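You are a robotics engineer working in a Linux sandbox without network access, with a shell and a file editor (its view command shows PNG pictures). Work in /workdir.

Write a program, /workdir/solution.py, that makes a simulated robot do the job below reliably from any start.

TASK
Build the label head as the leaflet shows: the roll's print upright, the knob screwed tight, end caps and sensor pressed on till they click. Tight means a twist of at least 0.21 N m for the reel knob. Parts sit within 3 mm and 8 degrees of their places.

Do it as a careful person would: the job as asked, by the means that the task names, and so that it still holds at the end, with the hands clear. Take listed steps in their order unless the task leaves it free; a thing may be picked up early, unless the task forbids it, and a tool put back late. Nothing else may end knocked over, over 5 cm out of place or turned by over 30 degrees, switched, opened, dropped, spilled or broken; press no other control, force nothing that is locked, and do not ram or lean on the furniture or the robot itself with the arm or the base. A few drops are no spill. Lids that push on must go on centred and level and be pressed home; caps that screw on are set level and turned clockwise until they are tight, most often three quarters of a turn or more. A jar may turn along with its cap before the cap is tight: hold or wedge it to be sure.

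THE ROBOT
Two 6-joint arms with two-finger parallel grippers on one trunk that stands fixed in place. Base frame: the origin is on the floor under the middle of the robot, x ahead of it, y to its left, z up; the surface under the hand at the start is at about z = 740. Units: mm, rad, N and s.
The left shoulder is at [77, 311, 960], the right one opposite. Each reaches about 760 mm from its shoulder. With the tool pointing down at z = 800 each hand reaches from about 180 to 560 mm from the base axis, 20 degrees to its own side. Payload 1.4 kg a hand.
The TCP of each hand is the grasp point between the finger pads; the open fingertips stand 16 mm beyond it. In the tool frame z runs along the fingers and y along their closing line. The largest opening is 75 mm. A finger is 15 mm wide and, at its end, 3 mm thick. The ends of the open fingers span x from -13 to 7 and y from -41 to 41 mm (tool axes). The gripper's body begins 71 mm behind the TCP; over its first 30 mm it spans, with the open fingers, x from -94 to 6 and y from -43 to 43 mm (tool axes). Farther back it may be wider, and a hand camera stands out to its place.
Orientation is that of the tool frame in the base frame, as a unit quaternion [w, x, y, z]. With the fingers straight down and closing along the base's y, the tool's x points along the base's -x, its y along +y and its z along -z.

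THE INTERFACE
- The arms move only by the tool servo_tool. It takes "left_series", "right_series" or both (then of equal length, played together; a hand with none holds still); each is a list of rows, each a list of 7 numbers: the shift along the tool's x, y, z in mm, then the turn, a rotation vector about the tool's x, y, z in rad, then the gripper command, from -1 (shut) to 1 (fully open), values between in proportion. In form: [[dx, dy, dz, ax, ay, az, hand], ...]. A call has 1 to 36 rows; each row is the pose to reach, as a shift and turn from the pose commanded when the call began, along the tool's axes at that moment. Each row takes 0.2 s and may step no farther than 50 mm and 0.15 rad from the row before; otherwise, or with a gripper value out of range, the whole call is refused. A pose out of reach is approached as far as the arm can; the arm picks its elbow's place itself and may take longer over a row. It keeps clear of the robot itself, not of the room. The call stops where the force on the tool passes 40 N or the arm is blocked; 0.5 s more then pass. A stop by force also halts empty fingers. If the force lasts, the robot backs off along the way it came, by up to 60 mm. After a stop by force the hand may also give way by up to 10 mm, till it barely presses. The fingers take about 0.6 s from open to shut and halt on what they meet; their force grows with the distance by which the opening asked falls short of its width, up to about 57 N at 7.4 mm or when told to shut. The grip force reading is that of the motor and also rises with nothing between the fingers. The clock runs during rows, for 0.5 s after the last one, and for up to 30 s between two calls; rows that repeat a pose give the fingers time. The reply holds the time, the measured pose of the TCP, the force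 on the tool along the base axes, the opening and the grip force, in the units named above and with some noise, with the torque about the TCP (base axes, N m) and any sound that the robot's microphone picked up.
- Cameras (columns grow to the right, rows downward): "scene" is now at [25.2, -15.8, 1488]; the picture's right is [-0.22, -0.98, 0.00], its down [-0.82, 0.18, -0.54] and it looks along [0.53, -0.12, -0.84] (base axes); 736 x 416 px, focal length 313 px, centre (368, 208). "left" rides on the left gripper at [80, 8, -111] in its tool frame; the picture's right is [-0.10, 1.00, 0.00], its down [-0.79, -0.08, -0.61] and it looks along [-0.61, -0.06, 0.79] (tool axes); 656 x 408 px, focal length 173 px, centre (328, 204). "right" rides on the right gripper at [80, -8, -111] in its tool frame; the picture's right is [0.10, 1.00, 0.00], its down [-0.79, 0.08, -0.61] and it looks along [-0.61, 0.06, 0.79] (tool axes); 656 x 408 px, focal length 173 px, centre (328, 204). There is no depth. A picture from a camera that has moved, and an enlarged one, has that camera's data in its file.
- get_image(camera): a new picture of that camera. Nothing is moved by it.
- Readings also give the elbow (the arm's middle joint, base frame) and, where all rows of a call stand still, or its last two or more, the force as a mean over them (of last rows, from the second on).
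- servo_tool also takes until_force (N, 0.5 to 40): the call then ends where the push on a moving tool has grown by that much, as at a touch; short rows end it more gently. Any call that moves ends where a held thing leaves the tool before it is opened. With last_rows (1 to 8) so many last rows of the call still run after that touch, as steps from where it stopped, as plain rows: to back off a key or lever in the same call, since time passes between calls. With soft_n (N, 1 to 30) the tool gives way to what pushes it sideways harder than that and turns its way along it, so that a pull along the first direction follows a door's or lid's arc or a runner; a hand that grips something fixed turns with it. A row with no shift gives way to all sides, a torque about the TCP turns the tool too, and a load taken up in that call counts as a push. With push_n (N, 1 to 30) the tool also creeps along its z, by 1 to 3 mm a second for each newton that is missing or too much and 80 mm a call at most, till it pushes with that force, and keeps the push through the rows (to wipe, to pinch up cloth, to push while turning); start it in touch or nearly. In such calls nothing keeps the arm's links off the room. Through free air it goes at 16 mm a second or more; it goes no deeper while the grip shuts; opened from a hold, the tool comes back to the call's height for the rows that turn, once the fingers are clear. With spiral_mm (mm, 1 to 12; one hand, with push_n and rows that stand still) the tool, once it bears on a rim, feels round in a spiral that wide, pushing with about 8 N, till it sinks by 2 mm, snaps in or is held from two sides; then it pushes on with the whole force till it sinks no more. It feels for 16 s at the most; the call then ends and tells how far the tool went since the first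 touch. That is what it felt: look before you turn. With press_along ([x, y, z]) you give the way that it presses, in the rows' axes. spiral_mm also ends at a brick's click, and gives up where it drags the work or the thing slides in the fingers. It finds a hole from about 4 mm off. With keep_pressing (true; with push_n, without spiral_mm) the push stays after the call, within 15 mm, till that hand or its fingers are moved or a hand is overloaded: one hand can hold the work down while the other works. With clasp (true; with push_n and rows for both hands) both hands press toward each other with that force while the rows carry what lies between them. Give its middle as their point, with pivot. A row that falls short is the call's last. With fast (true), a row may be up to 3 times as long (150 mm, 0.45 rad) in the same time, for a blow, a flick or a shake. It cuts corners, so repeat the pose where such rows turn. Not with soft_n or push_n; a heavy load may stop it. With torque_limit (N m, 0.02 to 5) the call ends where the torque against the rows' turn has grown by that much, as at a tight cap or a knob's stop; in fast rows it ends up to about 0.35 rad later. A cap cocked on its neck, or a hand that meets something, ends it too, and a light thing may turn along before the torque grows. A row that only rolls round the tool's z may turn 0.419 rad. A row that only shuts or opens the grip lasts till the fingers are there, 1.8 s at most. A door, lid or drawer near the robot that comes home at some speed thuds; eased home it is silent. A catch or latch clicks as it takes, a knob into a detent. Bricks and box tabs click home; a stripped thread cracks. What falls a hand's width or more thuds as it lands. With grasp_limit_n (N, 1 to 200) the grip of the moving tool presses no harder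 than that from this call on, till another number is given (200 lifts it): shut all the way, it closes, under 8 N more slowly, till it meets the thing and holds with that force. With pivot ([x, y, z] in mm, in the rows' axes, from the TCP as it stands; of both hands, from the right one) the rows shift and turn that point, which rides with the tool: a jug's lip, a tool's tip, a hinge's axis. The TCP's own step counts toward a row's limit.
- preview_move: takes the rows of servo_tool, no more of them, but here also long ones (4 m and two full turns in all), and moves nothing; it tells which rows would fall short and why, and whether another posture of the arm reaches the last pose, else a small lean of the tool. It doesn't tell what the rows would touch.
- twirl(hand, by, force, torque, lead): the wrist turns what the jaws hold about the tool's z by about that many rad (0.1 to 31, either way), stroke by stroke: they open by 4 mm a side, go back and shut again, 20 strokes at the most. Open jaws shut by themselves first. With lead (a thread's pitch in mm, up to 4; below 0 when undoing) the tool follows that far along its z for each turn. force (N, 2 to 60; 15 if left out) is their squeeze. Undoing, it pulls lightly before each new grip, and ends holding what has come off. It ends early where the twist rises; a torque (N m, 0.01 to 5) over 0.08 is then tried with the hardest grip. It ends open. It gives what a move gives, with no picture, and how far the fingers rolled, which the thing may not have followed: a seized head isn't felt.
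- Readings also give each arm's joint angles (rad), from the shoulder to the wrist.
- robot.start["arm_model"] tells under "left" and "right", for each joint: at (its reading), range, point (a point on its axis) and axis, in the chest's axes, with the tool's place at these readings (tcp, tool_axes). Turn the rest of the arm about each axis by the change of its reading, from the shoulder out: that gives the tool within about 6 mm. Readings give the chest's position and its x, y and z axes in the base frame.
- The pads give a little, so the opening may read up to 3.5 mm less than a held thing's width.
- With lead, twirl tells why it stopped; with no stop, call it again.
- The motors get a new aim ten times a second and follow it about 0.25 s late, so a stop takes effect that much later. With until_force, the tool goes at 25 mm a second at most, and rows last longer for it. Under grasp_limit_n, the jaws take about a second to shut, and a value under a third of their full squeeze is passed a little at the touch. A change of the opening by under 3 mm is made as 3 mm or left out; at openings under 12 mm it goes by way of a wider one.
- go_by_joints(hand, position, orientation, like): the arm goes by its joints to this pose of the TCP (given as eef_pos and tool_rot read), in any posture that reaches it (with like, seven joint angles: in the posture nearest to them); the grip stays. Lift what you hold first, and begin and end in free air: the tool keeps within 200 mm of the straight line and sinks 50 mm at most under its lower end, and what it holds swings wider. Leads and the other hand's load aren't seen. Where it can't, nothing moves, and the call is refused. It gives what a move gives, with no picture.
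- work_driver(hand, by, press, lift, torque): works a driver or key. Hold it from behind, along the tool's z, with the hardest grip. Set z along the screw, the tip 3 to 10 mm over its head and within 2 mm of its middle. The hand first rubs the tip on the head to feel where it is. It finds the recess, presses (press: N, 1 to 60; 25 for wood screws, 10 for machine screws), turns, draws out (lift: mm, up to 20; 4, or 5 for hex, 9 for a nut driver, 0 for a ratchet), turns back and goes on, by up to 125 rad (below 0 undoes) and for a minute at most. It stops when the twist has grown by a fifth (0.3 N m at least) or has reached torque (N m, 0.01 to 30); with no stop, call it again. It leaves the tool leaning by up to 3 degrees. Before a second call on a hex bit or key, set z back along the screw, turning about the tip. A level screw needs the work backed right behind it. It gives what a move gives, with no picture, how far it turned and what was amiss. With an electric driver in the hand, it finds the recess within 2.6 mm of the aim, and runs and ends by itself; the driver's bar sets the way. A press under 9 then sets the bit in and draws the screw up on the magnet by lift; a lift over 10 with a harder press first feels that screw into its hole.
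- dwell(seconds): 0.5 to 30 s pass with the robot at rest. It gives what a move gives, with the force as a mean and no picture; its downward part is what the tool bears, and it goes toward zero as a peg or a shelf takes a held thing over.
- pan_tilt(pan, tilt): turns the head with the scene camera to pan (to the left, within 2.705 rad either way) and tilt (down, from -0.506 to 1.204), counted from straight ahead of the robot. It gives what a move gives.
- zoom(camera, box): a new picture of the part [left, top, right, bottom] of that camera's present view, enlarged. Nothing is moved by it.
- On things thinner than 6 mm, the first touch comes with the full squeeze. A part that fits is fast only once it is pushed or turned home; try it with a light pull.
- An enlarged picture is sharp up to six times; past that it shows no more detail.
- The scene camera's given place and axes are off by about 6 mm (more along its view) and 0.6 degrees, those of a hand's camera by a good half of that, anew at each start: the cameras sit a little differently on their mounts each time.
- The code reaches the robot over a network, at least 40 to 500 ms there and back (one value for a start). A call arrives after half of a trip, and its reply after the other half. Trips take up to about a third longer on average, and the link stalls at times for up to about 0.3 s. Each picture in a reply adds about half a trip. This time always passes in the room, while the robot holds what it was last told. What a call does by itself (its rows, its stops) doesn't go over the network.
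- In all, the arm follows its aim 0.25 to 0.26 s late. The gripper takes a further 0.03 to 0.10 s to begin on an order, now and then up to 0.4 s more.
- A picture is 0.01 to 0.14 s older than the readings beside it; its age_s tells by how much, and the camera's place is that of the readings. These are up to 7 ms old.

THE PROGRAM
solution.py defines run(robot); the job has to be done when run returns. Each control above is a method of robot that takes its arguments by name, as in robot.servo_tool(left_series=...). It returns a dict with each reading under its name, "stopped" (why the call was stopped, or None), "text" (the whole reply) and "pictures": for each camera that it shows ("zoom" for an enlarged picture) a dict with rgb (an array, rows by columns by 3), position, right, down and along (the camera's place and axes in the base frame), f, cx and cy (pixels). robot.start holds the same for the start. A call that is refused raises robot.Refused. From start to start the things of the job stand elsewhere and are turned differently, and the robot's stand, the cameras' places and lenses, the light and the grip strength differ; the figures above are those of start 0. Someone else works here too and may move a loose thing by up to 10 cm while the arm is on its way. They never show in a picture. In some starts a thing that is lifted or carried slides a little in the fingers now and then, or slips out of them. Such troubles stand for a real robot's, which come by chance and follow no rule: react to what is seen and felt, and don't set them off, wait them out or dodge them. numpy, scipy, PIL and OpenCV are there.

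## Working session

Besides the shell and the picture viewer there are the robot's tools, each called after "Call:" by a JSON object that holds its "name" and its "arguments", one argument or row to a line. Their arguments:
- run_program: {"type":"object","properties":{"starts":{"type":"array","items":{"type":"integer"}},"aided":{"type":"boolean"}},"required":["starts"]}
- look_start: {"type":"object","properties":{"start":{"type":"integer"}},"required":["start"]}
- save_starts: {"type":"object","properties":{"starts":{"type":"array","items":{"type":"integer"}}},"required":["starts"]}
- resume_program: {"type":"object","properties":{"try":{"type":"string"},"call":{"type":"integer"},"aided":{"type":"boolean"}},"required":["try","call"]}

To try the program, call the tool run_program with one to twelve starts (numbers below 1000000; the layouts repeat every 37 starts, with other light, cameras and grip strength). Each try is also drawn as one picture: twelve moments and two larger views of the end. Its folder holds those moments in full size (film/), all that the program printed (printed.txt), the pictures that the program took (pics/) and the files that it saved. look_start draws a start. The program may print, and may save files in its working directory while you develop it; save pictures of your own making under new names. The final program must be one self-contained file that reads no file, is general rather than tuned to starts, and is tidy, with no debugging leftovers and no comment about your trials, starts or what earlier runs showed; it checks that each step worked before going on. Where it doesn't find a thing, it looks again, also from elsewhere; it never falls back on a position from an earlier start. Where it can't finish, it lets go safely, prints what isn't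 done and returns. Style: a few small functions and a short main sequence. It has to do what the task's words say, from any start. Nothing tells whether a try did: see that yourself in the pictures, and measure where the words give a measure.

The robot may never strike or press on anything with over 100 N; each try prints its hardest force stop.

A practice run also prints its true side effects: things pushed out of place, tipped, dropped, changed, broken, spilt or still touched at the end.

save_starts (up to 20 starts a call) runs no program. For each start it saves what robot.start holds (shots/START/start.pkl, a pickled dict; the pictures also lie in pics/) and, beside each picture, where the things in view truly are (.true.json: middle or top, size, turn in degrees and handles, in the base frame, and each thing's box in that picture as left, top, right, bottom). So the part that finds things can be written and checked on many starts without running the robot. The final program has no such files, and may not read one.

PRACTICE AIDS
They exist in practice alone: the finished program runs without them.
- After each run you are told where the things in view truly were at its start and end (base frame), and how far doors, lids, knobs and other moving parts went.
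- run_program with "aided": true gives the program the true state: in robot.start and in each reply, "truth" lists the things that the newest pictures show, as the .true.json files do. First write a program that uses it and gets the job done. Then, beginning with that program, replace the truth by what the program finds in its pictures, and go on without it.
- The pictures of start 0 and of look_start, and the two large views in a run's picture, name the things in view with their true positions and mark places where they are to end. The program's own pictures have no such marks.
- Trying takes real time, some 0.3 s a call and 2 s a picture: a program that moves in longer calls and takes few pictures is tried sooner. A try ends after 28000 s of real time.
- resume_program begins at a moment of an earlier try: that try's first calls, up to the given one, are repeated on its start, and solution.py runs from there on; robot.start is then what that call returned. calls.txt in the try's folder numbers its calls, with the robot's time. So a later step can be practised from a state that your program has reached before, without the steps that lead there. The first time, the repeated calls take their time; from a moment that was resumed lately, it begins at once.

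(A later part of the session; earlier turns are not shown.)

```bash
cd /workdir && cat src/00_head.py src/10_geometry.py src/15_parts.py
```

```text
"""Builds the label head as its leaflet shows. Lengths are in mm, angles in degrees unless they are joints."""
from contextlib import suppress
from copy import copy
from dataclasses import dataclass
from functools import cached_property, lru_cache

import cv2
import numpy as np
from numpy.linalg import inv, norm
from scipy.optimize import least_squares
from scipy.spatial import ConvexHull
from scipy.spatial.transform import Rotation
from scipy.stats import theilslopes

cv2.setNumThreads(1)


class Trouble(Exception):
    """A step did not work out."""


# ---------------------------------------------------------------- poses and shapes

UP = np.array([0.0, 0.0, 1.0])


def rot(vector):
    return cv2.Rodrigues(np.asarray(vector, float))[0]


def rotvec(R):
    return Rotation.from_matrix(R[:3, :3]).as_rotvec()


def pose(at=(0, 0, 0), turn=(0, 0, 0)):
    T = np.eye(4)
    T[:3, :3], T[:3, 3] = rot(turn), at
    return T


def spin(degrees, at=(0, 0, 0)):
    return pose(at, UP * np.radians(degrees))


def apply(T, points):
    return np.asarray(points, float) @ T[:3, :3].T + T[:3, 3]


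def shifted(T, by):
    return pose(by) @ T


def between(a, b, share):
    return shifted(a, share * (b - a)[:3, 3]) @ pose(turn=share * rotvec(inv(a) @ b))


def steps_to(start, goal, shift, turn):
    count = int(max(norm((goal - start)[:3, 3]) / shift, norm(rotvec(inv(start) @ goal)) / turn)) + 1
    return [between(start, goal, (k + 1) / count) for k in range(count)]


def bearing(vector):
    return np.degrees(np.arctan2(vector[1], vector[0]))


def angle_between(a, b):
    return np.degrees(np.arctan2(norm(np.cross(a, b)), np.dot(a, b)))


def hull(points):
    """The convex hull of the points as rows [normal, offset]; inside, all rows give less than zero."""
    return np.unique(ConvexHull(points).equations.round(5), axis=0)


def depth_in(planes, points):
    return -(points @ planes[:, :3].T + planes[:, 3]).max(axis=-1)


def hidden(points, eye, solids):
    """Which of the points lie behind one of the convex solids, as seen from the eye."""
    behind = np.zeros(len(points), bool)
    for planes in solids:
        start = planes[:, :3] @ eye + planes[:, 3] + 0.15
        slope = (points - eye) @ planes[:, :3].T
        cut = -start / np.where(abs(slope) < 1e-9, 1e-9, slope)
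        enter = np.where(slope <= -1e-9, cut, 0).max(axis=1)
        behind |= np.maximum(enter, 0) < np.minimum(np.where(slope > -1e-9, cut, 1).min(axis=1), 1)
    return behind


class Prism:
    """An upright cylinder (size: radius) or box (size: two half widths); without height, a mere outline."""

    def __init__(self, size, bottom, top=None, at=(0, 0)):
        self.size, self.bottom, self.top = size, bottom, bottom if top is None else top
        self.at, self.round = np.array(at, float), np.isscalar(size)
        self.solid = self.top > self.bottom

    def outline(self, z, step):
        """Points round the outline at height z, and its directions there."""
        if self.round:
            a = np.linspace(0, 2 * np.pi, max(12, int(6.3 * self.size / step)), endpoint=False)
            return (np.c_[self.at + self.size * np.c_[np.cos(a), np.sin(a)], 0 * a + z],
                    np.c_[-np.sin(a), np.cos(a), 0 * a])
        corners = np.c_[self.corners(), [z] * 4]
        return stack(line(corners[k - 1], corners[k], step) for k in range(4))

    def corners(self):
        if self.round:
            return self.outline(0, self.size / 4)[0][:, :2]
        return self.at + np.array([[1, 1], [-1, 1], [-1, -1], [1, -1]]) * self.size

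    def vertices(self):
        return np.array([[*c, z] for c in self.corners() for z in (self.bottom, self.top)])

    def edges(self, eye, step):
        found = [self.outline(z, step) for z in {self.bottom, self.top}]
        if self.top - self.bottom > 5:
            uprights = self.corners()
            if self.round:
                to_eye = eye[:2] - self.at
                half = np.arccos(min(1, self.size / max(norm(to_eye), 1e-6)))
                a = np.radians(bearing(to_eye)) + np.array([half, -half])
                uprights = self.at + self.size * np.c_[np.cos(a), np.sin(a)]
            found += [line([*c, self.bottom], [*c, self.top], step) for c in uprights]
        return stack(found)


def line(a, b, step):
    a, b = np.array(a), np.array(b)
    count = max(2, int(norm(b - a) / step))
    return a + np.outer((np.arange(count) + 0.5) / count, b - a), np.tile((b - a) / norm(b - a), (count, 1))


def stack(pairs):
    return tuple(np.concatenate(column) for column in zip(*pairs))


class Shape:
    """A rigid thing made of prisms, with ribs that stand out so far from them; its origin is the middle of its foot."""

    def __init__(self, *prisms, ribs=0.0):
        self.prisms, self.ribs = prisms, ribs
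        bodies = [p for p in prisms if p.solid]
        self.vertices = np.concatenate([p.vertices() for p in bodies])
        self.solids = [hull(p.vertices()) for p in bodies]
        self.height = self.vertices[:, 2].max()
        self.radius = norm(self.vertices[:, :2], axis=1).max()
        self.middle = UP * self.height / 2
        self.cloud = np.concatenate([p.outline(z, 8)[0] for p in bodies for z in np.arange(p.top, p.bottom, -15)])

    def edges(self, eye, step):
        points, along = stack(p.edges(eye, step) for p in self.prisms)
        seen = ~hidden(points, eye, self.solids)
        return points[seen], along[seen]


def grid(*ranges):
    return np.stack(np.meshgrid(*ranges, indexing="ij"), axis=-1).reshape(-1, len(ranges)).astype(float)


def placed(solids, T):
    return [planes @ inv(T) for planes in solids]


# ---------------------------------------------------------------- the kit

TABLE = 740.0
DECK, COLLAR = 16.0, 19.0  # heights of the plate's face and of its collars over the table
SPINDLE, BACK_PIN, FRONT_PIN = (-90, 20), (-12, 40), (-30, -45)
SHAFT, POST, SOCKET, DOWELS = (45, 25), (106, 36), (30, -45), (100, -45)

PLATE = Shape(
    Prism((139, 74), 5.7, DECK),
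    Prism(12, DECK, COLLAR, SPINDLE), Prism(4, COLLAR, 91.2, SPINDLE),
    Prism(8, DECK, COLLAR, BACK_PIN), Prism(4, COLLAR, 68.5, BACK_PIN),
    Prism(8, DECK, COLLAR, FRONT_PIN), Prism(4, COLLAR, 68.5, FRONT_PIN),
    Prism(12, DECK, COLLAR, SHAFT), Prism((5, 5), COLLAR, 53.4, SHAFT),
    Prism(18, DECK, COLLAR, POST), Prism(12.4, COLLAR, 53.2, POST),
    Prism(3, DECK, 37.5, (84, -45)), Prism(3, DECK, 37.5, (116, -45)),
    Prism((20.2, 12.2), DECK, 23.1, SOCKET), Prism((17.5, 9.5), 23.1, at=SOCKET))
PLATE_FACE = grid(np.arange(-130, 131, 20), np.arange(-60, 61, 20), [DECK])
LEAFLET = Shape(Prism((0.3, 210), 0, 297))
LEAFLET_FACE = grid([0], np.arange(-210, 211, 14), np.arange(0, 300, 18))

# Colours are ranges of log(red / green), log(blue / green) and log(green), each counted from the table's own.
BARE = (-0.12, 0.15), (-0.07, 0.07), (-0.9, 0.4)
PALE = (0.15, 0.5), (-0.12, 0.12), (-0.55, 1.0)
WHITE = (0.17, 0.5), (-0.12, 0.12), (-0.05, 1.0)
GREY = (0.18, 0.5), (-0.08, 0.12), (-0.7, 0.2)
BLACK = (0.08, 0.5), (-0.08, 0.12), (-2.2, -0.25)
YELLOW = (0.25, 0.62), (-1.2, -0.16), (-0.4, 1.0)
BROWN = (0.25, 0.68), (-0.55, -0.14), (-1.6, 0.25)
ORANGE = (0.62, 1.1), (-0.8, -0.16), (-0.7, 0.4)
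RED = (0.75, 1.7), (-0.22, 0.1), (-1.9, -0.3)
BLUE = (-0.6, 0.2), (0.28, 1.0), (-1.4, 0.1)
GREEN = (-0.7, 0.05), (-0.8, -0.22), (-1.3, 0.3)
DULL = PALE, GREY, BLACK  # these are the plate's colours too


@dataclass(eq=False)
class Part:
    name: str
    shape: Shape
    colour: tuple
    seat: tuple  # its foot on the plate
    entry: float  # the height of its foot where it meets what takes it
    hold: float  # the pads' height on it
    floor: float = 0  # the fingers stay above this height on it
    period: int = 0  # the turn after which it fits again; 0 if it is round
    squeeze: float = 50  # N
    has_top: bool = False  # it can stand upside down, and has another outline then
    clicks: bool = False
    pitch: float = 0  # of its thread
    at: np.ndarray = None  # its pose, if known
    wrong_places: tuple = ()  # where its middle was taken to be, and was not
    astray: bool = False  # it may have fallen anywhere, and may lean on something
    started: bool = False  # it is on its pin or thread, and lifting it would lift the plate
    clicked: bool = False
    done: bool = False

    @property
    def over(self):
        return self.entry - self.seat[2]

    @property
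    def corners(self):
        return apply(self.at, self.shape.vertices)

    @property
    def middle(self):
        return apply(self.at, self.shape.middle)

    @property
    def on_deck(self):
        return self.corners[:, 2].min() > TABLE + DECK / 2

    def lose(self):
        """Forgets its pose, which has proved wrong."""
        self.wrong_places += (self.middle,)
        self.astray |= self.started or len(self.wrong_places) > 1
        self.at, self.started = None, False

    def width(self, grip):
        """How wide it is between the fingers."""
        return np.ptp(self.shape.vertices[self.shape.vertices[:, 2] >= self.floor] @ grip[:3, 1])


def kit():
    """The parts in the leaflet's order."""
    roller = Shape(Prism(10, 0.5, 41.3), Prism(4.55, 41.7), Prism(4.55, 0.1))
    cap = Shape(Prism(9, 0, 12), Prism(7, 12, 14), Prism(4, 0))
    return [
        Part("reel hub", Shape(Prism(37.5, 0, 3), Prism(12.4, 3, 43), Prism(11.4, 44), Prism(4.5, 43.3)),
             BLACK, (*SPINDLE, COLLAR), 92, 24, floor=3.1),
        Part("label roll", Shape(Prism(28.9, 0, 40), *[Prism(r, z) for r in (13, 15.7) for z in (0, 40)]),
             YELLOW, (*SPINDLE, COLLAR + 3), COLLAR + 44, 20, squeeze=30),
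        Part("reel disc", Shape(Prism(37.5, 0, 3), Prism(12.6, 3, 14.6), Prism(4.5, 14.6)),
             GREY, (*SPINDLE, COLLAR + 44.3), 92, 10.5, floor=3.1),
        Part("reel knob", Shape(Prism(10, 0, 5), Prism(15.55, 5, 16.35), Prism(4.3, 16.35), ribs=0.45),
             ORANGE, (*SPINDLE, COLLAR + 59.3), 92, 9, has_top=True, pitch=1.25),
        Part("back guide roller", roller, PALE, (*BACK_PIN, COLLAR), 69.5, 18),
        Part("front guide roller", roller, PALE, (*FRONT_PIN, COLLAR), 69.5, 18),
        Part("back end cap", cap, BLUE, (*BACK_PIN, COLLAR + 42), 69.5, 8, has_top=True, clicks=True),
        Part("front end cap", cap, BLUE, (*FRONT_PIN, COLLAR + 42), 69.5, 8, has_top=True, clicks=True),
        Part("card core", Shape(Prism(16.5, 0, 41.6), Prism(13, 41.6)),
             BROWN, (*POST, COLLAR), 54.5, 20, squeeze=10),
        Part("drive roller", Shape(Prism(16, 0.8, 41), Prism((5.5, 5.5), 41.8)),
             RED, (*SHAFT, COLLAR), 54.5, 18, period=90),
        Part("peel block", Shape(Prism((25.9, 8.9), 0, 41.7), Prism(3.6, 41.7, at=(16, 0)), Prism(3.6, 41.7, at=(-16, 0))),
             PALE, (*DOWELS, DECK), 38.5, 18, period=180),
        Part("gap sensor", Shape(Prism((16.8, 8.8), 0, 16), *[Prism((16.8, 3), 16, 47.2, (0, y)) for y in (-5.8, 5.8)]),
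             GREEN, (*SOCKET, DECK), 23, 22, period=180, has_top=True, clicks=True)]
```

```bash
cd /workdir && cat src/20_vision.py src/30_arm.py
```

```text
# ---------------------------------------------------------------- fitting shapes to pictures

class View:
    """A picture and its camera; `camera` is the camera's pose in the frame that things are fitted in."""

    def __init__(self, picture):
        self.rgb, self.f = picture["rgb"], picture["f"]
        self.centre = np.array([picture["cx"], picture["cy"]]) - 0.5
        self.camera = pose(picture["position"])
        self.camera[:3, :3] = Rotation.from_matrix(
            np.array([picture["right"], picture["down"], picture["along"]]).T).as_matrix()
        self.size = np.array(self.rgb.shape[1::-1])
        self.smooth = cv2.GaussianBlur(np.sqrt(self.rgb.astype(np.float32) * 255), (0, 0), 1.0)
        self.blinds = []

    def project(self, points):
        local = (points - self.camera[:3, 3]) @ self.camera[:3, :3]
        return local[..., :2] / np.maximum(local[..., 2:], 1) * self.f + self.centre

    def on_plane(self, pixels, z):
        rays = np.c_[(np.atleast_2d(pixels) - self.centre) / self.f, np.ones(len(np.atleast_2d(pixels)))]
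        rays = rays @ self.camera[:3, :3].T
        return self.camera[:3, 3] + rays * (z - self.camera[2, 3]) / np.minimum(rays[:, 2:], -1e-3)

    def inside(self, pixels, rim=3):
        return ((pixels > rim) & (pixels < self.size - 1 - rim)).all(axis=-1)

    @cached_property
    def edge_distance(self):
        """For each of eight directions, the distance to the nearest edge that runs across it."""
        dx, dy = (cv2.Sobel(self.smooth, cv2.CV_32F, *order) for order in ((1, 0), (0, 1)))
        strongest = np.hypot(dx, dy).argmax(axis=2)[..., None]
        dx, dy = (np.take_along_axis(d, strongest, 2)[..., 0] for d in (dx, dy))
        floor = max(6.0, 2.0 * np.median(np.hypot(dx, dy)))
        edges = cv2.Canny((8 * dx).astype(np.int16), (8 * dy).astype(np.int16), 8 * floor, 16 * floor, L2gradient=True)
        sector = np.arctan2(dy, dx) / np.pi * 8
        return np.array([cv2.distanceTransform(np.uint8((edges == 0) | (abs((sector - k + 4) % 8 - 4) > 1)),
                                               cv2.DIST_L2, 3) for k in range(8)])

    @property
    def edges(self):
        return np.uint8(self.edge_distance.min(axis=0) == 0)

    def visible_edges(self, shape, T, count):
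        """Points on those edges of the shape at T that are in sight, and the edges' normals in the picture."""
        eye = self.camera[:3, 3]
        points, along = shape.edges(apply(inv(T), eye), (6 * shape.radius + shape.height) * 2 / count)
        world = apply(T, points)
        pixels = self.project(world)
        runs = self.project(world + 0.1 * along @ T[:3, :3].T) - pixels
        seen = self.inside(pixels) & ~hidden(world, eye, self.blinds) & (norm(runs, axis=1) > 1e-6)
        runs = runs[seen] / norm(runs[seen], axis=1, keepdims=True)
        return points[seen], np.c_[-runs[:, 1], runs[:, 0]]

    def edge_offsets(self, pixels, normals, reach):
        """How far along each normal the likeliest edge lies, and how clear it is (0 to 1)."""
        steps = np.arange(-2 * reach - 1.5, 2 * reach + 1.6, 0.5)
        grid = (pixels[:, None] + normals[:, None] * steps[:, None]).astype(np.float32)
        profile = cv2.remap(self.smooth, grid, None, cv2.INTER_CUBIC, borderMode=cv2.BORDER_REPLICATE)
        slope = norm(profile[:, 2:] - profile[:, :-2], axis=2)
        before, here, after, steps = slope[:, :-2], slope[:, 1:-1], slope[:, 2:], steps[2:-2]
        clear = here ** 2 / (here ** 2 + 3.0 ** 2) * ((here >= before) & (here > after))
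        best = np.arange(len(pixels)), (clear * here ** 0.3 * np.exp(-0.5 * (steps / reach) ** 2)).argmax(axis=1)
        bend = np.minimum(before[best] - 2 * here[best] + after[best], -1e-6)
        return steps[best[1]] + np.clip(0.25 * (before[best] - after[best]) / bend, -0.5, 0.5), clear[best]


def moved(points, pivot, changes):
    """The points under each of the changes [turn about the pivot, shift]."""
    turns = Rotation.from_rotvec(changes[:, :3]).as_matrix()
    return (points - pivot) @ turns.transpose(0, 2, 1) + pivot + changes[:, None, 3:]


def change_pose(change, pivot):
    return pose(pivot + change[3:], change[:3]) @ pose(-pivot)


def doubt(turn, shift, axes=np.eye(3)):
    """The spread of a pose: degrees about and mm along the given axes."""
    return np.kron(np.eye(2), axes[:3, :3]) * np.r_[np.radians(np.ones(3) * turn), np.ones(3) * shift]


def search(view, shape, T, spread, pivot, rounds=5, tries=400):
    """A rough change of pose, in units of the spread, that lays the shape's edges on the picture's, and how well."""
    points, normals = view.visible_edges(shape, T, 130)
    if len(points) < 12:
        return np.zeros(6), 0.0
    points = apply(T, points)
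    sector = np.round(np.arctan2(normals[:, 1], normals[:, 0]) / np.pi * 8).astype(int) % 8
    dice = np.random.default_rng(0)
    guesses = dice.normal(size=(3 * tries, 6)) * 1.2
    for left in range(rounds, 0, -1):
        pixels = view.project(moved(points, pivot, guesses @ spread.T))
        slack = np.clip(0.3 * np.median(norm(pixels[:40] - pixels[0], axis=2)), 2.5, 2.5 * left)
        column, row = np.clip(np.round(pixels), 0, view.size - 1).astype(int).transpose(2, 0, 1)
        match = np.maximum(0, 1 - view.edge_distance[sector, row, column] / slack).mean(axis=1)
        best = guesses[np.argsort(0.004 * (guesses ** 2).sum(axis=1) - match)[:14]]
        scatter = dice.normal(size=(tries, 6)) * 0.35 * guesses.std(axis=0) * dice.random((tries, 1))
        guesses = np.r_[best, best[dice.integers(0, len(best), tries)] + scatter]
    return best[0], match.max()


def fit(views, shape, guess, spread, pivot=None, rough=True):
    """The pose of the shape that best explains the views, and the share of its edges that they bear out."""
    pivot = apply(guess, shape.middle) if pivot is None else pivot
    u = search(views[0], shape, guess, spread, pivot)[0] if rough else np.zeros(6)
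    ribs = shape.ribs * views[0].f / norm((guess - views[0].camera)[:3, 3])
    for reach in np.maximum((4, 3, 2, 1.5, 1.5, 1), ribs):
        T = change_pose(spread @ u, pivot) @ guess
        rows, misses, weights = [np.eye(6)], [-u], [np.ones(6)]
        for view in views:
            points, normals = view.visible_edges(shape, T, 400)
            if len(points) < 12:
                continue
            pixels = view.project(moved(apply(guess, points), pivot, (u + 0.01 * np.eye(7, 6, -1)) @ spread.T))
            offsets, clear = view.edge_offsets(pixels[0], normals, reach)
            rows.append(((pixels[1:] - pixels[0]) * normals).sum(axis=2).T / 0.01)
            misses.append(offsets)
            weights.append(0.25 * clear)
        if len(rows) == 1:
            return guess, 0.0
        rows, misses, weights = (np.concatenate(a) for a in (rows, misses, weights))
        step = np.zeros(6)
        for _ in range(4):
            trust = weights / (1 + ((misses - rows @ step) / (0.5 * reach)) ** 2)
            trust[:6] = 1
            step = np.linalg.solve((rows.T * trust) @ rows, (rows.T * trust) @ misses)
        u = u + step
    borne = (weights > 0.1) & (abs(misses - rows @ step) < 1.2 * reach)
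    return change_pose(spread @ u, pivot) @ guess, borne[6:].mean()


# ---------------------------------------------------------------- the arms

DOWN = pose(turn=(0, np.pi, 0))
LINKS = [(0, 0, 0), (20, 0, 0), (0, 0, 264), (245, 0, 60), (0, 0, -74), (0, 0, 0)]
HINGES = np.eye(3)[[2, 1, 1, 1, 0, 2]]
FLANGE = pose((-44, 0, -166.3)) @ DOWN
UPPER_ARM, FOREARM, STRAIGHT = 264.0, np.hypot(245, 60), -np.arctan2(245, 60)
LIMITS = np.array([[-1.3, -1.53, STRAIGHT, -3.1, -1.53, -2.05], [2.5, 2.05, 1.48, -0.035, 1.53, 2.05]])  # of the left arm
ELBOW = 2
STIFFNESS = np.array([80.0, 80, 80, 10, 10, 10])  # N m a rad
OPEN = 75.0


def chain(base, joints):
    frames = [pose(base)]
    for link, hinge, angle in zip(LINKS, HINGES, joints):
        frames.append(frames[-1] @ pose(link, hinge * angle))
    return frames[1:]


def forward(base, joints):
    return chain(base, joints)[-1] @ FLANGE


def inverse(base, tools):
    """The joint angles for any number of tool poses; the elbow's is under its limit where they are too far."""
    wrist = tools @ inv(FLANGE)
    x, y, z = np.moveaxis(wrist[..., :3, 3] - base, -1, 0)
    yaw = np.arctan2(y, x)
    ahead = np.cos(yaw)[..., None] * wrist[..., 0, :3] + np.sin(yaw)[..., None] * wrist[..., 1, :3]
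    aside = np.cos(yaw)[..., None] * wrist[..., 1, :3] - np.sin(yaw)[..., None] * wrist[..., 0, :3]
    pitch = np.arctan2(ahead[..., 2], wrist[..., 2, 2])
    out, up = np.hypot(x, y) + 74 * np.sin(pitch) - 20, z + 74 * np.cos(pitch)
    cosine = (out ** 2 + up ** 2 - UPPER_ARM ** 2 - FOREARM ** 2) / (2 * UPPER_ARM * FOREARM)
    bend = np.arccos(np.clip(cosine, -1, 1)) - np.maximum(cosine - 1, 0)
    shoulder = np.arctan2(out, up) - np.arctan2(FOREARM * np.sin(bend), UPPER_ARM + FOREARM * np.cos(bend))
    return np.stack([yaw, shoulder, bend + STRAIGHT, pitch - shoulder - bend - STRAIGHT,
                     -np.arcsin(np.clip(aside[..., 2], -1, 1)), np.arctan2(aside[..., 0], aside[..., 1])], axis=-1)


@lru_cache(None)
def hand_pieces(gap):
    """The corners of the convex pieces of a hand, in its tool frame: the two blades first."""
    def slab(side, *rows):
        return np.array([(x, side * (gap / 2 + y), z) for z, back, front, thick in rows
                         for x in (back, front) for y in (0, thick)])
    blades = [slab(side, (16, -5, 7, 3), (-18, -38, 7, 10)) for side in (1, -1)]
    roots = [slab(side, (-18, -38, 7, 10), (-42, -72, 7, 24), (-60, -94, 7, 27)) for side in (1, -1)]
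    camera = np.array([(x, y, z) for x, z in ((102, -124), (80, -104), (60, -125), (85, -145)) for y in (-28, 28)])
    return blades + roots + [grid((-94, 7), (-45, 45), (-101, -60)), grid((-80, -10), (-34, 34), (-215, -101)),
                             grid((-10, 80), (-14, 14), (-134, -116)), camera]


@lru_cache(None)
def hand_solids(gap):
    return [hull(piece) for piece in hand_pieces(gap)]


class Arm:
    """One arm. Poses going in and out are true ones: the errors of its readings are calibrated away."""

    def __init__(self, robot, name):
        self.robot, self.name, self.side = robot, name, 1 if name == "left" else -1
        self.base = np.array([60.0, 300.0 * self.side, 960.0])
        self.limits = np.sort(LIMITS * (self.side, 1, 1, 1, 1, 1), axis=0)
        self.errors = np.zeros(15)  # six joints' zeros, the shift of the base, the camera's turn and shift
        self.opening = OPEN
        self.load = self.source = None  # the held part, and the pose from which it was taken
        self.grip = self.span = None  # the tool's pose in that part's frame, and the gap that it keeps
        self.failures = []  # the poses at which the present step has gone wrong
        self.note(robot.start)
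        self.command = self.reading  # the pose that it was last told
        self.aim = self.reading  # the reading at which that would leave it here, in free air
        self.lens = View(robot.start["pictures"][name])
        self.mount = inv(self.reading) @ self.lens.camera

    def note(self, reply):
        w, *xyz = reply[self.name + "_tool_rot"]
        self.reading = pose(reply[self.name + "_eef_pos"], Rotation.from_quat([*xyz, w]).as_rotvec())
        self.gap = reply[self.name + "_finger_gap"]
        if self.load and any(sound in (reply.get("heard") or "") for sound in ("snap", "click")):
            self.load.clicked = True
        if reply.get("heard"): print("    HEARD", reply["heard"])  #DBG
        self.force, self.torque = np.array(reply[self.name + "_contact_force"]), np.array(reply[self.name + "_torque"])
        return reply

    def true_tool(self, reading, errors):
        joints = inverse(self.base, reading)
        return forward(self.base + errors[6:9], joints + errors[:6]) @ inv(forward(self.base, joints)) @ reading

    def true_camera(self, reading, errors):
        return self.true_tool(reading, errors) @ self.mount @ pose(errors[12:], errors[9:12])

    @property
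    def tool(self):
        return self.true_tool(self.reading, self.errors)

    @property
    def held(self):
        return self.tool @ inv(self.grip)

    def joints(self, tools):
        return inverse(self.base + self.errors[6:9], tools)

    def slack(self, tools):
        """How far each joint stays from its limits, in rad."""
        joints = self.joints(tools) - self.errors[:6]
        return np.minimum(joints - self.limits[0], self.limits[1] - joints)

    def as_read(self, tool):
        reading = tool
        for _ in range(3):
            reading = reading @ inv(self.true_tool(reading, self.errors)) @ tool
        return reading

    def pressing(self, tool, force, at, twist=0.0):
        """The pose to aim at for the soft joints to press down at a point, and to twist about it, from a held pose."""
        base, joints = self.base + self.errors[6:9], self.joints(tool)
        torques = [T[:3, :3] @ hinge @ (np.cross(at - T[:3, 3], -UP * force) / 1000 + UP * twist)
                   for T, hinge in zip(chain(base, joints), HINGES)]
        return forward(base, np.clip(joints + torques / STIFFNESS, *(self.limits + self.errors[:6])))

    def follow(self, path, rest=0, touching=False, **options):
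        """Runs through the poses. Unless it is touching something, where it then rests corrects its later aims."""
        aims = [self.aim]
        for goal in path:
            aims += steps_to(aims[-1], self.as_read(goal), 48, 0.145)
        aims = aims[1:] + aims[-1:] * rest
        for first in range(0, len(aims), 36):
            steps = [inv(self.aim) @ T for T in aims[first:first + 36]]
            rows = [[*T[:3, 3].tolist(), *rotvec(T).tolist(), self.opening / OPEN * 2 - 1] for T in steps]
            reply = self.note(self.robot.servo_tool(**{self.name + "_series": rows}, **options))
            self.aim, self.command = self.aim @ steps[-1], self.command @ steps[-1]
            if reply["stopped"] or "out of reach" in reply["text"]:
                print("    STOPPED", reply["stopped"], reply["text"][-300:].replace("\n", " | "))  #DBG
                self.aim = self.command = self.reading
                break
        if self.load and self.opening == 0 and self.gap < self.span - 5:
            self.load.astray, self.load = True, None
            raise Trouble("it slipped out of the fingers")
        if not touching:
            self.command = between(self.command, self.reading, 0.08)
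            self.aim = between(self.aim, self.reading, 0.5 if norm((self.aim - self.reading)[:3, 3]) < 8 else 1)
        return reply

    def move(self, goal, step=20.0, rest=0, **options):
        """Goes straight to a pose."""
        return self.follow(steps_to(self.true_tool(self.aim, self.errors), goal, step, 0.1), rest, **options)

    def set_opening(self, opening, **options):
        self.opening = min(opening, OPEN)
        return self.follow([], 3, True, **options)

    def look(self, around=None, radius=None):
        """A picture of the hand's camera; enlarged if a place is given."""
        self.lens.camera = self.true_camera(self.reading, self.errors)
        view = take(self.robot, self.name, self.lens, around, radius)
        self.reading = view.camera @ inv(self.mount)
        view.camera = self.true_camera(self.reading, self.errors)
        view.blinds = placed(hand_solids(round(self.gap))[:6], self.tool)
        return view


class Head:
    """The scene camera."""

    def __init__(self, robot):
        self.robot, self.lens, self.error = robot, None, np.eye(4)

    def look(self, around=None, radius=None):
        view = take(self.robot, "scene", self.lens, around, radius)
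        view.camera = view.camera @ self.error
        if around is None:
            self.lens = view
        return view


def take(robot, camera, lens, around, radius):
    """A picture of all that a camera shows, or an enlarged one of a place; `lens` is an earlier whole view."""
    if around is None:
        return View(robot.get_image(camera=camera)["pictures"][camera])
    depth = max(apply(inv(lens.camera), around)[2], 40)
    half = np.clip(radius * lens.f / depth, lens.size[1] / 12, lens.size[1] / 2) * lens.size / lens.size[1]
    middle = np.clip(lens.project(around), half, lens.size - half)
    box = np.round(np.r_[middle - half, middle + half]).astype(int).tolist()
    return View(robot.zoom(camera=camera, box=box)["pictures"]["zoom"])
```

```bash
cd /workdir && cat src/35_finding.py src/40_bench.py
```

```text
# ---------------------------------------------------------------- finding things on the table

FLAT, LEANING = doubt((0.01, 0.01, 8), (5, 5, 0.3)), doubt(9, (6, 6, 4))
MAP_STEP, MAP_CORNER, MAP_SIZE = 4.0, np.array([100.0, -800.0]), (200, 400)
MAP = grid(*[MAP_CORNER[k] + MAP_STEP * np.arange(MAP_SIZE[k]) for k in (0, 1)], [TABLE])


def table_colour(view):
    pixels = view.project(grid(np.arange(250, 700, 10), np.arange(-450, 450, 10), [TABLE]))
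    column, row = np.round(pixels[view.inside(pixels)]).astype(int).T
    samples = np.log(view.rgb[row, column] + 8.0)
    return np.median(samples[samples[:, 1] - samples[:, 0] > 0.15], axis=0)


def colour_mask(view, table, colour):
    red, green, blue = np.moveaxis(np.log(cv2.GaussianBlur(view.rgb, (0, 0), 0.6) + 8.0) - table, -1, 0)
    return np.uint8(np.logical_and.reduce([(low < value) & (value < high) for value, (low, high)
                                           in zip((red - green, blue - green, green), colour)]))


def from_above(view, mask, height=0.0):
    pixels = view.project(MAP + UP * height).reshape(*MAP_SIZE, 2).astype(np.float32)
    return cv2.remap(mask, pixels, None, cv2.INTER_NEAREST)


def silhouette(view, points, margin=0):
    mask = np.zeros(view.rgb.shape[:2], np.uint8)
    cv2.fillConvexPoly(mask, cv2.convexHull(np.round(view.project(points)).astype(np.int32)), 1)
    return cv2.dilate(mask, np.ones((2 * margin + 1,) * 2, np.uint8))


def tracing(view, shape, T):
    """The edges of the shape that are in sight, as a mask some pixels wide."""
    mask = np.zeros(view.rgb.shape[:2], np.uint8)
    column, row = np.round(view.project(apply(T, view.visible_edges(shape, T, 4000)[0]))).astype(int).T
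    mask[row, column] = 1
    return cv2.dilate(mask, np.ones((7, 7)))


def blobs(view, mask, least, most):
    """The middles of the mask's patches that cover between so many square mm, the largest first."""
    _, _, stats, middles = cv2.connectedComponentsWithStats(mask)
    depth = apply(inv(view.camera), view.on_plane(middles, TABLE + 20))[:, 2]
    area = stats[:, cv2.CC_STAT_AREA] * (depth / view.f) ** 2
    return [middles[k] for k in np.argsort(-area) if k and least < area[k] < most]


def rough_plate(view, table):
    """The pose, up to a half turn, of the pale patch that has the plate's outline."""
    pale = from_above(view, colour_mask(view, table, PALE), DECK).astype(np.float32)
    offsets = grid(*[np.arange(-46, 47) * MAP_STEP] * 2, [0])
    best = []
    for yaw in range(0, 180, 4):
        beyond = (abs(apply(spin(-yaw), offsets)[:, :2]) - (139, 74)).max(axis=1).reshape(93, 93)
        within, rim = beyond < 0, (beyond > 3) & (beyond < 20)
        score = cv2.filter2D(pale, -1, np.float32(within / within.sum() - rim / rim.sum()))
        best.append((score.max(), yaw, score.argmax()))
    _, yaw, cell = max(best)
    return spin(yaw, MAP[cell])


def largest_patch(mask):
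    outline = max(cv2.findContours(mask, cv2.RETR_EXTERNAL, cv2.CHAIN_APPROX_NONE)[0], key=cv2.contourArea)
    return cv2.drawContours(0 * mask, [outline], 0, 1, -1)


def table_top(view, table):
    """The table's top in the picture, with all that stands on it."""
    bare = largest_patch(cv2.morphologyEx(colour_mask(view, table, BARE), cv2.MORPH_OPEN, np.ones((7, 7))))
    return cv2.erode(cv2.fillConvexPoly(0 * bare, cv2.convexHull(cv2.findNonZero(bare)), 1), np.ones((5, 5)))


def find_leaflet(view, table, plate):
    """The pose of the leaflet's face."""
    paper = colour_mask(view, table, WHITE) & table_top(view, table) & ~silhouette(view, apply(plate, PLATE.vertices), 1)
    patch = largest_patch(cv2.morphologyEx(paper, cv2.MORPH_CLOSE, np.ones((3, 3))))
    for operation in (cv2.MORPH_CLOSE, cv2.MORPH_OPEN):
        patch = cv2.morphologyEx(patch, operation, np.ones((15, 15)))
    columns = np.flatnonzero(patch.any(axis=0))
    foot = view.on_plane(np.c_[columns, len(patch) - 0.5 - patch[::-1, columns].argmax(axis=0)], TABLE)
    slope, x, *_ = theilslopes(foot[:, 0], foot[:, 1])
    foot = foot[abs(foot[:, 0] - x - slope * foot[:, 1]) < 15]
    rough = spin(-bearing((1, slope)), (foot[0] + foot[-1]) / 2) @ pose(turn=(0, np.radians(25), 0))
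    return fit([view], LEAFLET, rough, doubt((0.3, 1, 3), (8, 12, 1)), rough[:3, 3])[0]


def resting(part, turn):
    """The part turned so, with its middle over the origin and its lowest point at z = 0."""
    at = turn @ pose(-part.shape.middle)
    return shifted(at, -UP * apply(at, part.shape.vertices)[:, 2].min())


def upright(part, step=15):
    return [spin(yaw) for yaw in range(0, max(part.period, 1), step)]


def lying(part, step=15):
    on_side = pose(turn=(0, np.pi / 2, 0)) @ spin(90)
    return [resting(part, spin(yaw) @ on_side) for yaw in range(0, 360, step)] if part.floor == 0 else []


def inverted(part):
    return [resting(part, rest @ DOWN) for rest in upright(part)] if part.has_top else []


def leaning(part):
    return [resting(part, spin(yaw) @ pose(turn=(0, np.radians(tilt), 0)) @ rest)
            for yaw, tilt in grid(range(0, 360, 30), range(10, 180, 20)) for rest in upright(part, 45)]


def stands(at):
    return at[2, 2] > 0.9


def read_print(view, mask, part, at):
    """The roll's pose, turned over if its yellow band is not the upper one."""
    shares = []
    for z in (5, 35):
        ring = Prism(29.3, z).outline(z, 3)[0]
        ring = ring[~hidden(ring, apply(inv(at), view.camera[:3, 3]), part.shape.solids)]
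        column, row = np.clip(np.round(view.project(apply(at, ring))), 0, view.size - 1).astype(int).T
        shares.append(mask[row, column].sum() / max(len(ring), 1))
    return at if shares[1] >= shares[0] else at @ pose(UP * part.shape.height) @ DOWN


def identify(view, part, mask, place, floor):
    """The pose of the part on a floor that best explains what is seen at a place, and how well; standing is likelier."""
    results = []
    for spread, rests in [(FLAT, upright(part) + lying(part) + inverted(part)), (LEANING, leaning(part))][:1 + part.astray]:
        trials = []
        for rest in rests:
            top = apply(rest, part.shape.vertices)[:, 2].max()
            height = top / 2 if part.astray else top if part.colour is PALE else part.floor or 0.7 * top
            guess = shifted(rest, view.on_plane(view.project(place), floor + height)[0] - UP * height)
            change, match = search(view, part.shape, guess, spread, apply(guess, part.shape.middle), 3, 60)
            trials.append((match + 0.2 * stands(rest), change_pose(spread @ change, apply(guess, part.shape.middle)) @ guess))
        for _, guess in sorted(trials, key=lambda trial: -trial[0])[:6]:
            at, borne = fit([view], part.shape, guess, spread / 2)
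            corners = apply(at, part.shape.vertices)
            top = silhouette(view, corners[corners[:, 2] > corners[:, 2].max() - 6])
            borne *= min(1.0, (mask & top).sum() / (0.3 * top.sum() + 1))
            if part.astray:  # any way up is likely, so the edges that cross it without being its own must tell
                edges = view.edges & silhouette(view, corners)
                own = (edges & tracing(view, part.shape, at)).sum() / (edges.sum() + 1)
                print("      ", round(borne, 2), round(own, 2), apply(at, part.shape.middle).round(), round(at[2, 2], 2), spread is LEANING)  #DBG
                borne *= 0.6 + 0.4 * own
            results.append((borne - (0.06 * (spread is LEANING) if part.astray else 0.1 * (not stands(at))), at))
    borne, at = max(results, key=lambda result: result[0])
    return borne, read_print(view, mask, part, at) if part.colour is YELLOW else at


# ---------------------------------------------------------------- what is known of the bench

SHELF = np.r_[grid([168], np.arange(-420, 421, 15), np.arange(805, 906, 10)), grid((100, 134), np.arange(-420, 421, 20), (860, 900)),
              grid((70, 115), (-345, -320, -300, -280, -255, 255, 280, 300, 320, 345), (920, 950, 980, 1010))]


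class Bench:
    def __init__(self, robot):
        self.robot, self.parts = robot, kit()
        self.head, self.arms = Head(robot), [Arm(robot, "left"), Arm(robot, "right")]
        self.plate = self.leaflet = None  # their poses
        self.free = None  # for each cell of the map, how far the bare table reaches round it

    def obstacles(self, without=None):
        clouds = [SHELF] + [apply(p.at, p.shape.cloud) for p in self.parts if p.at is not None and p is not without]
        if self.plate is not None:
            clouds += [apply(self.plate, np.r_[PLATE.cloud, PLATE_FACE]), apply(self.leaflet, LEAFLET_FACE)]
        return np.concatenate(clouds)

    def solids_near(self, part):
        """The solids of the plate and of the other parts that may hide a part, a little enlarged."""
        solids = [s for p in self.parts if p.at is not None and p is not part for s in placed(p.shape.solids, p.at)]
        solids += placed(PLATE.solids[int(part.on_deck):], self.plate)
        return [planes - (0, 0, 0, 2) for planes in solids if depth_in(planes, part.middle) > -150]

    def missing(self):
        return [p for p in self.parts if p.at is None]

    def mounted_solids(self, plate):
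        return [s for p in self.parts if p.done for s in placed(p.shape.solids, plate @ inv(self.plate) @ p.at)]

    def move_plate(self, seen):
        plate = spin(bearing(seen[:, 0]), (*seen[:2, 3], TABLE))
        for part in self.parts:
            if part.done or part.started:
                part.at = plate @ inv(self.plate) @ part.at
        self.plate = plate

    def fit_plate(self, view, guess):
        view.blinds = self.mounted_solids(guess)
        seen, _ = fit([view], PLATE, guess, doubt((0.6, 0.6, 2), 6))
        view.blinds = self.mounted_solids(seen)
        return fit([view], PLATE, seen, doubt(1, 10), rough=False)

    def find_plate(self):
        """Finds the plate and the leaflet, and levels the scene camera by the plate."""
        for pan in (0.0, 0.15, -0.15):
            self.robot.pan_tilt(pan=pan, tilt=1.0)
            whole = self.head.look()
            rough = rough_plate(whole, table_colour(whole))
            for guesses in ([] if self.plate is None else [[self.plate]]) + [[rough, rough @ spin(180)]]:
                view = self.head.look(guesses[0][:3, 3] + 30 * UP, 150)
                seen, borne = max((self.fit_plate(view, guess) for guess in guesses), key=lambda result: result[1])
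                print("  find plate", seen[:3, 3].round(1), round(borne, 2))  #DBG
                if borne > 0.65:
                    self.move_plate(seen)
                    levelling = inv(view.camera) @ self.plate @ inv(seen) @ view.camera
                    self.head.error, whole.camera = self.head.error @ levelling, whole.camera @ levelling
                    self.leaflet = find_leaflet(whole, table_colour(whole), self.plate)
                    return whole
        raise Trouble("the plate is not to be seen")

    def sight_leaflet(self):
        """An enlarged view of the leaflet's foot, before which pale parts are hard to make out."""
        view = self.head.look(self.leaflet[:3, 3], 140)
        self.leaflet, _ = fit([view], LEAFLET, self.leaflet, doubt((0.2, 0.5, 1), (3, 3, 0.5)), self.leaflet[:3, 3], rough=False)
        return view

    def uncovered(self, view, with_deck=False):
        """Where the view shows neither the leaflet nor the plate with its parts."""
        covers = [apply(self.leaflet, grid([0], (-220, 220), (0, 310)))] + [p.corners for p in self.parts if p.done]
        covers += [] if with_deck else [apply(self.plate, grid((-141, 141), (-76, 76), (4, DECK)))]
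        return 1 - np.bitwise_or.reduce([silhouette(view, cover, 1) for cover in covers])

    def strays(self, eye):
        """The places on and beside the plate that show edges which nothing known explains."""
        view = eye.look(self.plate[:3, 3] + 30 * UP, 170)
        seen, _ = self.fit_plate(view, self.plate)
        known = [tracing(view, PLATE, seen)] + [silhouette(view, p.corners, 3) for p in self.parts if p.at is not None]
        around = silhouette(view, apply(seen, grid((-170, 170), (-105, 105), (0, 50)))) & self.uncovered(view, True)
        patches = cv2.morphologyEx(view.edges & around & ~np.bitwise_or.reduce(known), cv2.MORPH_CLOSE, np.ones((21, 21)))
        return [view.on_plane(spot, TABLE + 30)[0] for spot in blobs(view, patches, 60, 9000)[:6]]

    def take_stock(self, whole):
        """Maps the bare table, and forgets the place of each loose part that has left it."""
        table = table_colour(whole)
        bare = from_above(whole, colour_mask(whole, table, BARE) & table_top(whole, table))
        self.free = cv2.distanceTransform(cv2.medianBlur(bare, 3), cv2.DIST_L2, 3) * MAP_STEP
        in_sight = self.uncovered(whole)
        for part in self.parts:
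            if part.at is not None and not part.done:
                patch = silhouette(whole, part.corners) & in_sight
                if (colour_mask(whole, table, part.colour) & patch).sum() < 0.06 * patch.sum() - 1:
                    part.at = None

    def seek(self, eye, whole):
        """Looks for the parts whose place is not known, in a whole view of the head or a hand."""
        table, close_ups = table_colour(whole), {}
        top = table_top(whole, table)
        for part in sorted(self.missing(), key=lambda p: -p.shape.radius):
            best, size = 0.5, part.shape.radius * max(part.shape.radius, part.shape.height)
            known = [silhouette(whole, p.corners) for p in self.parts if p.at is not None]
            mask = colour_mask(whole, table, part.colour) & self.uncovered(whole, part.astray and part.colour not in DULL)
            spots = blobs(whole, mask & top, 0.5 * part.shape.radius ** 2, 6 * size)
            if part.astray and part.colour in DULL:
                spots += [spot for spot in map(whole.project, self.strays(eye)) if whole.inside(spot)]
            for spot in spots:
                place, (column, row) = whole.on_plane(spot, TABLE + 20)[0], np.round(spot).astype(int)
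                if best > 0.78 or any(k[row, column] for k in known) or min(norm(place - a.base) for a in self.arms) > 850:
                    continue
                key = next((key for key in close_ups if norm(spot - key) < 5), tuple(spot))
                view = close_ups[key] = close_ups.get(key) or eye.look(place, 75)
                on_deck = part.astray and (abs(apply(inv(self.plate), place)[:2]) < (145, 80)).all()
                if part.astray:
                    view.blinds = view.blinds + placed(PLATE.solids[1:], self.plate) + self.mounted_solids(self.plate)
                mask = colour_mask(view, table, part.colour) & self.uncovered(view, part.astray)
                borne, at = identify(view, part, mask, place, TABLE + DECK * on_deck)
                borne -= 0.12 * sum(norm(apply(at, part.shape.middle) - wrong) < 20 for wrong in part.wrong_places)
                print("  seek", part.name, place.round(), round(borne, 2), at[:3, 3].round(), round(at[2, 2], 1))  #DBG
                if part.astray: snap("stray", view, [(part.shape, at)])  #DBG
                if borne > best:
                    best, part.at = borne, at
```

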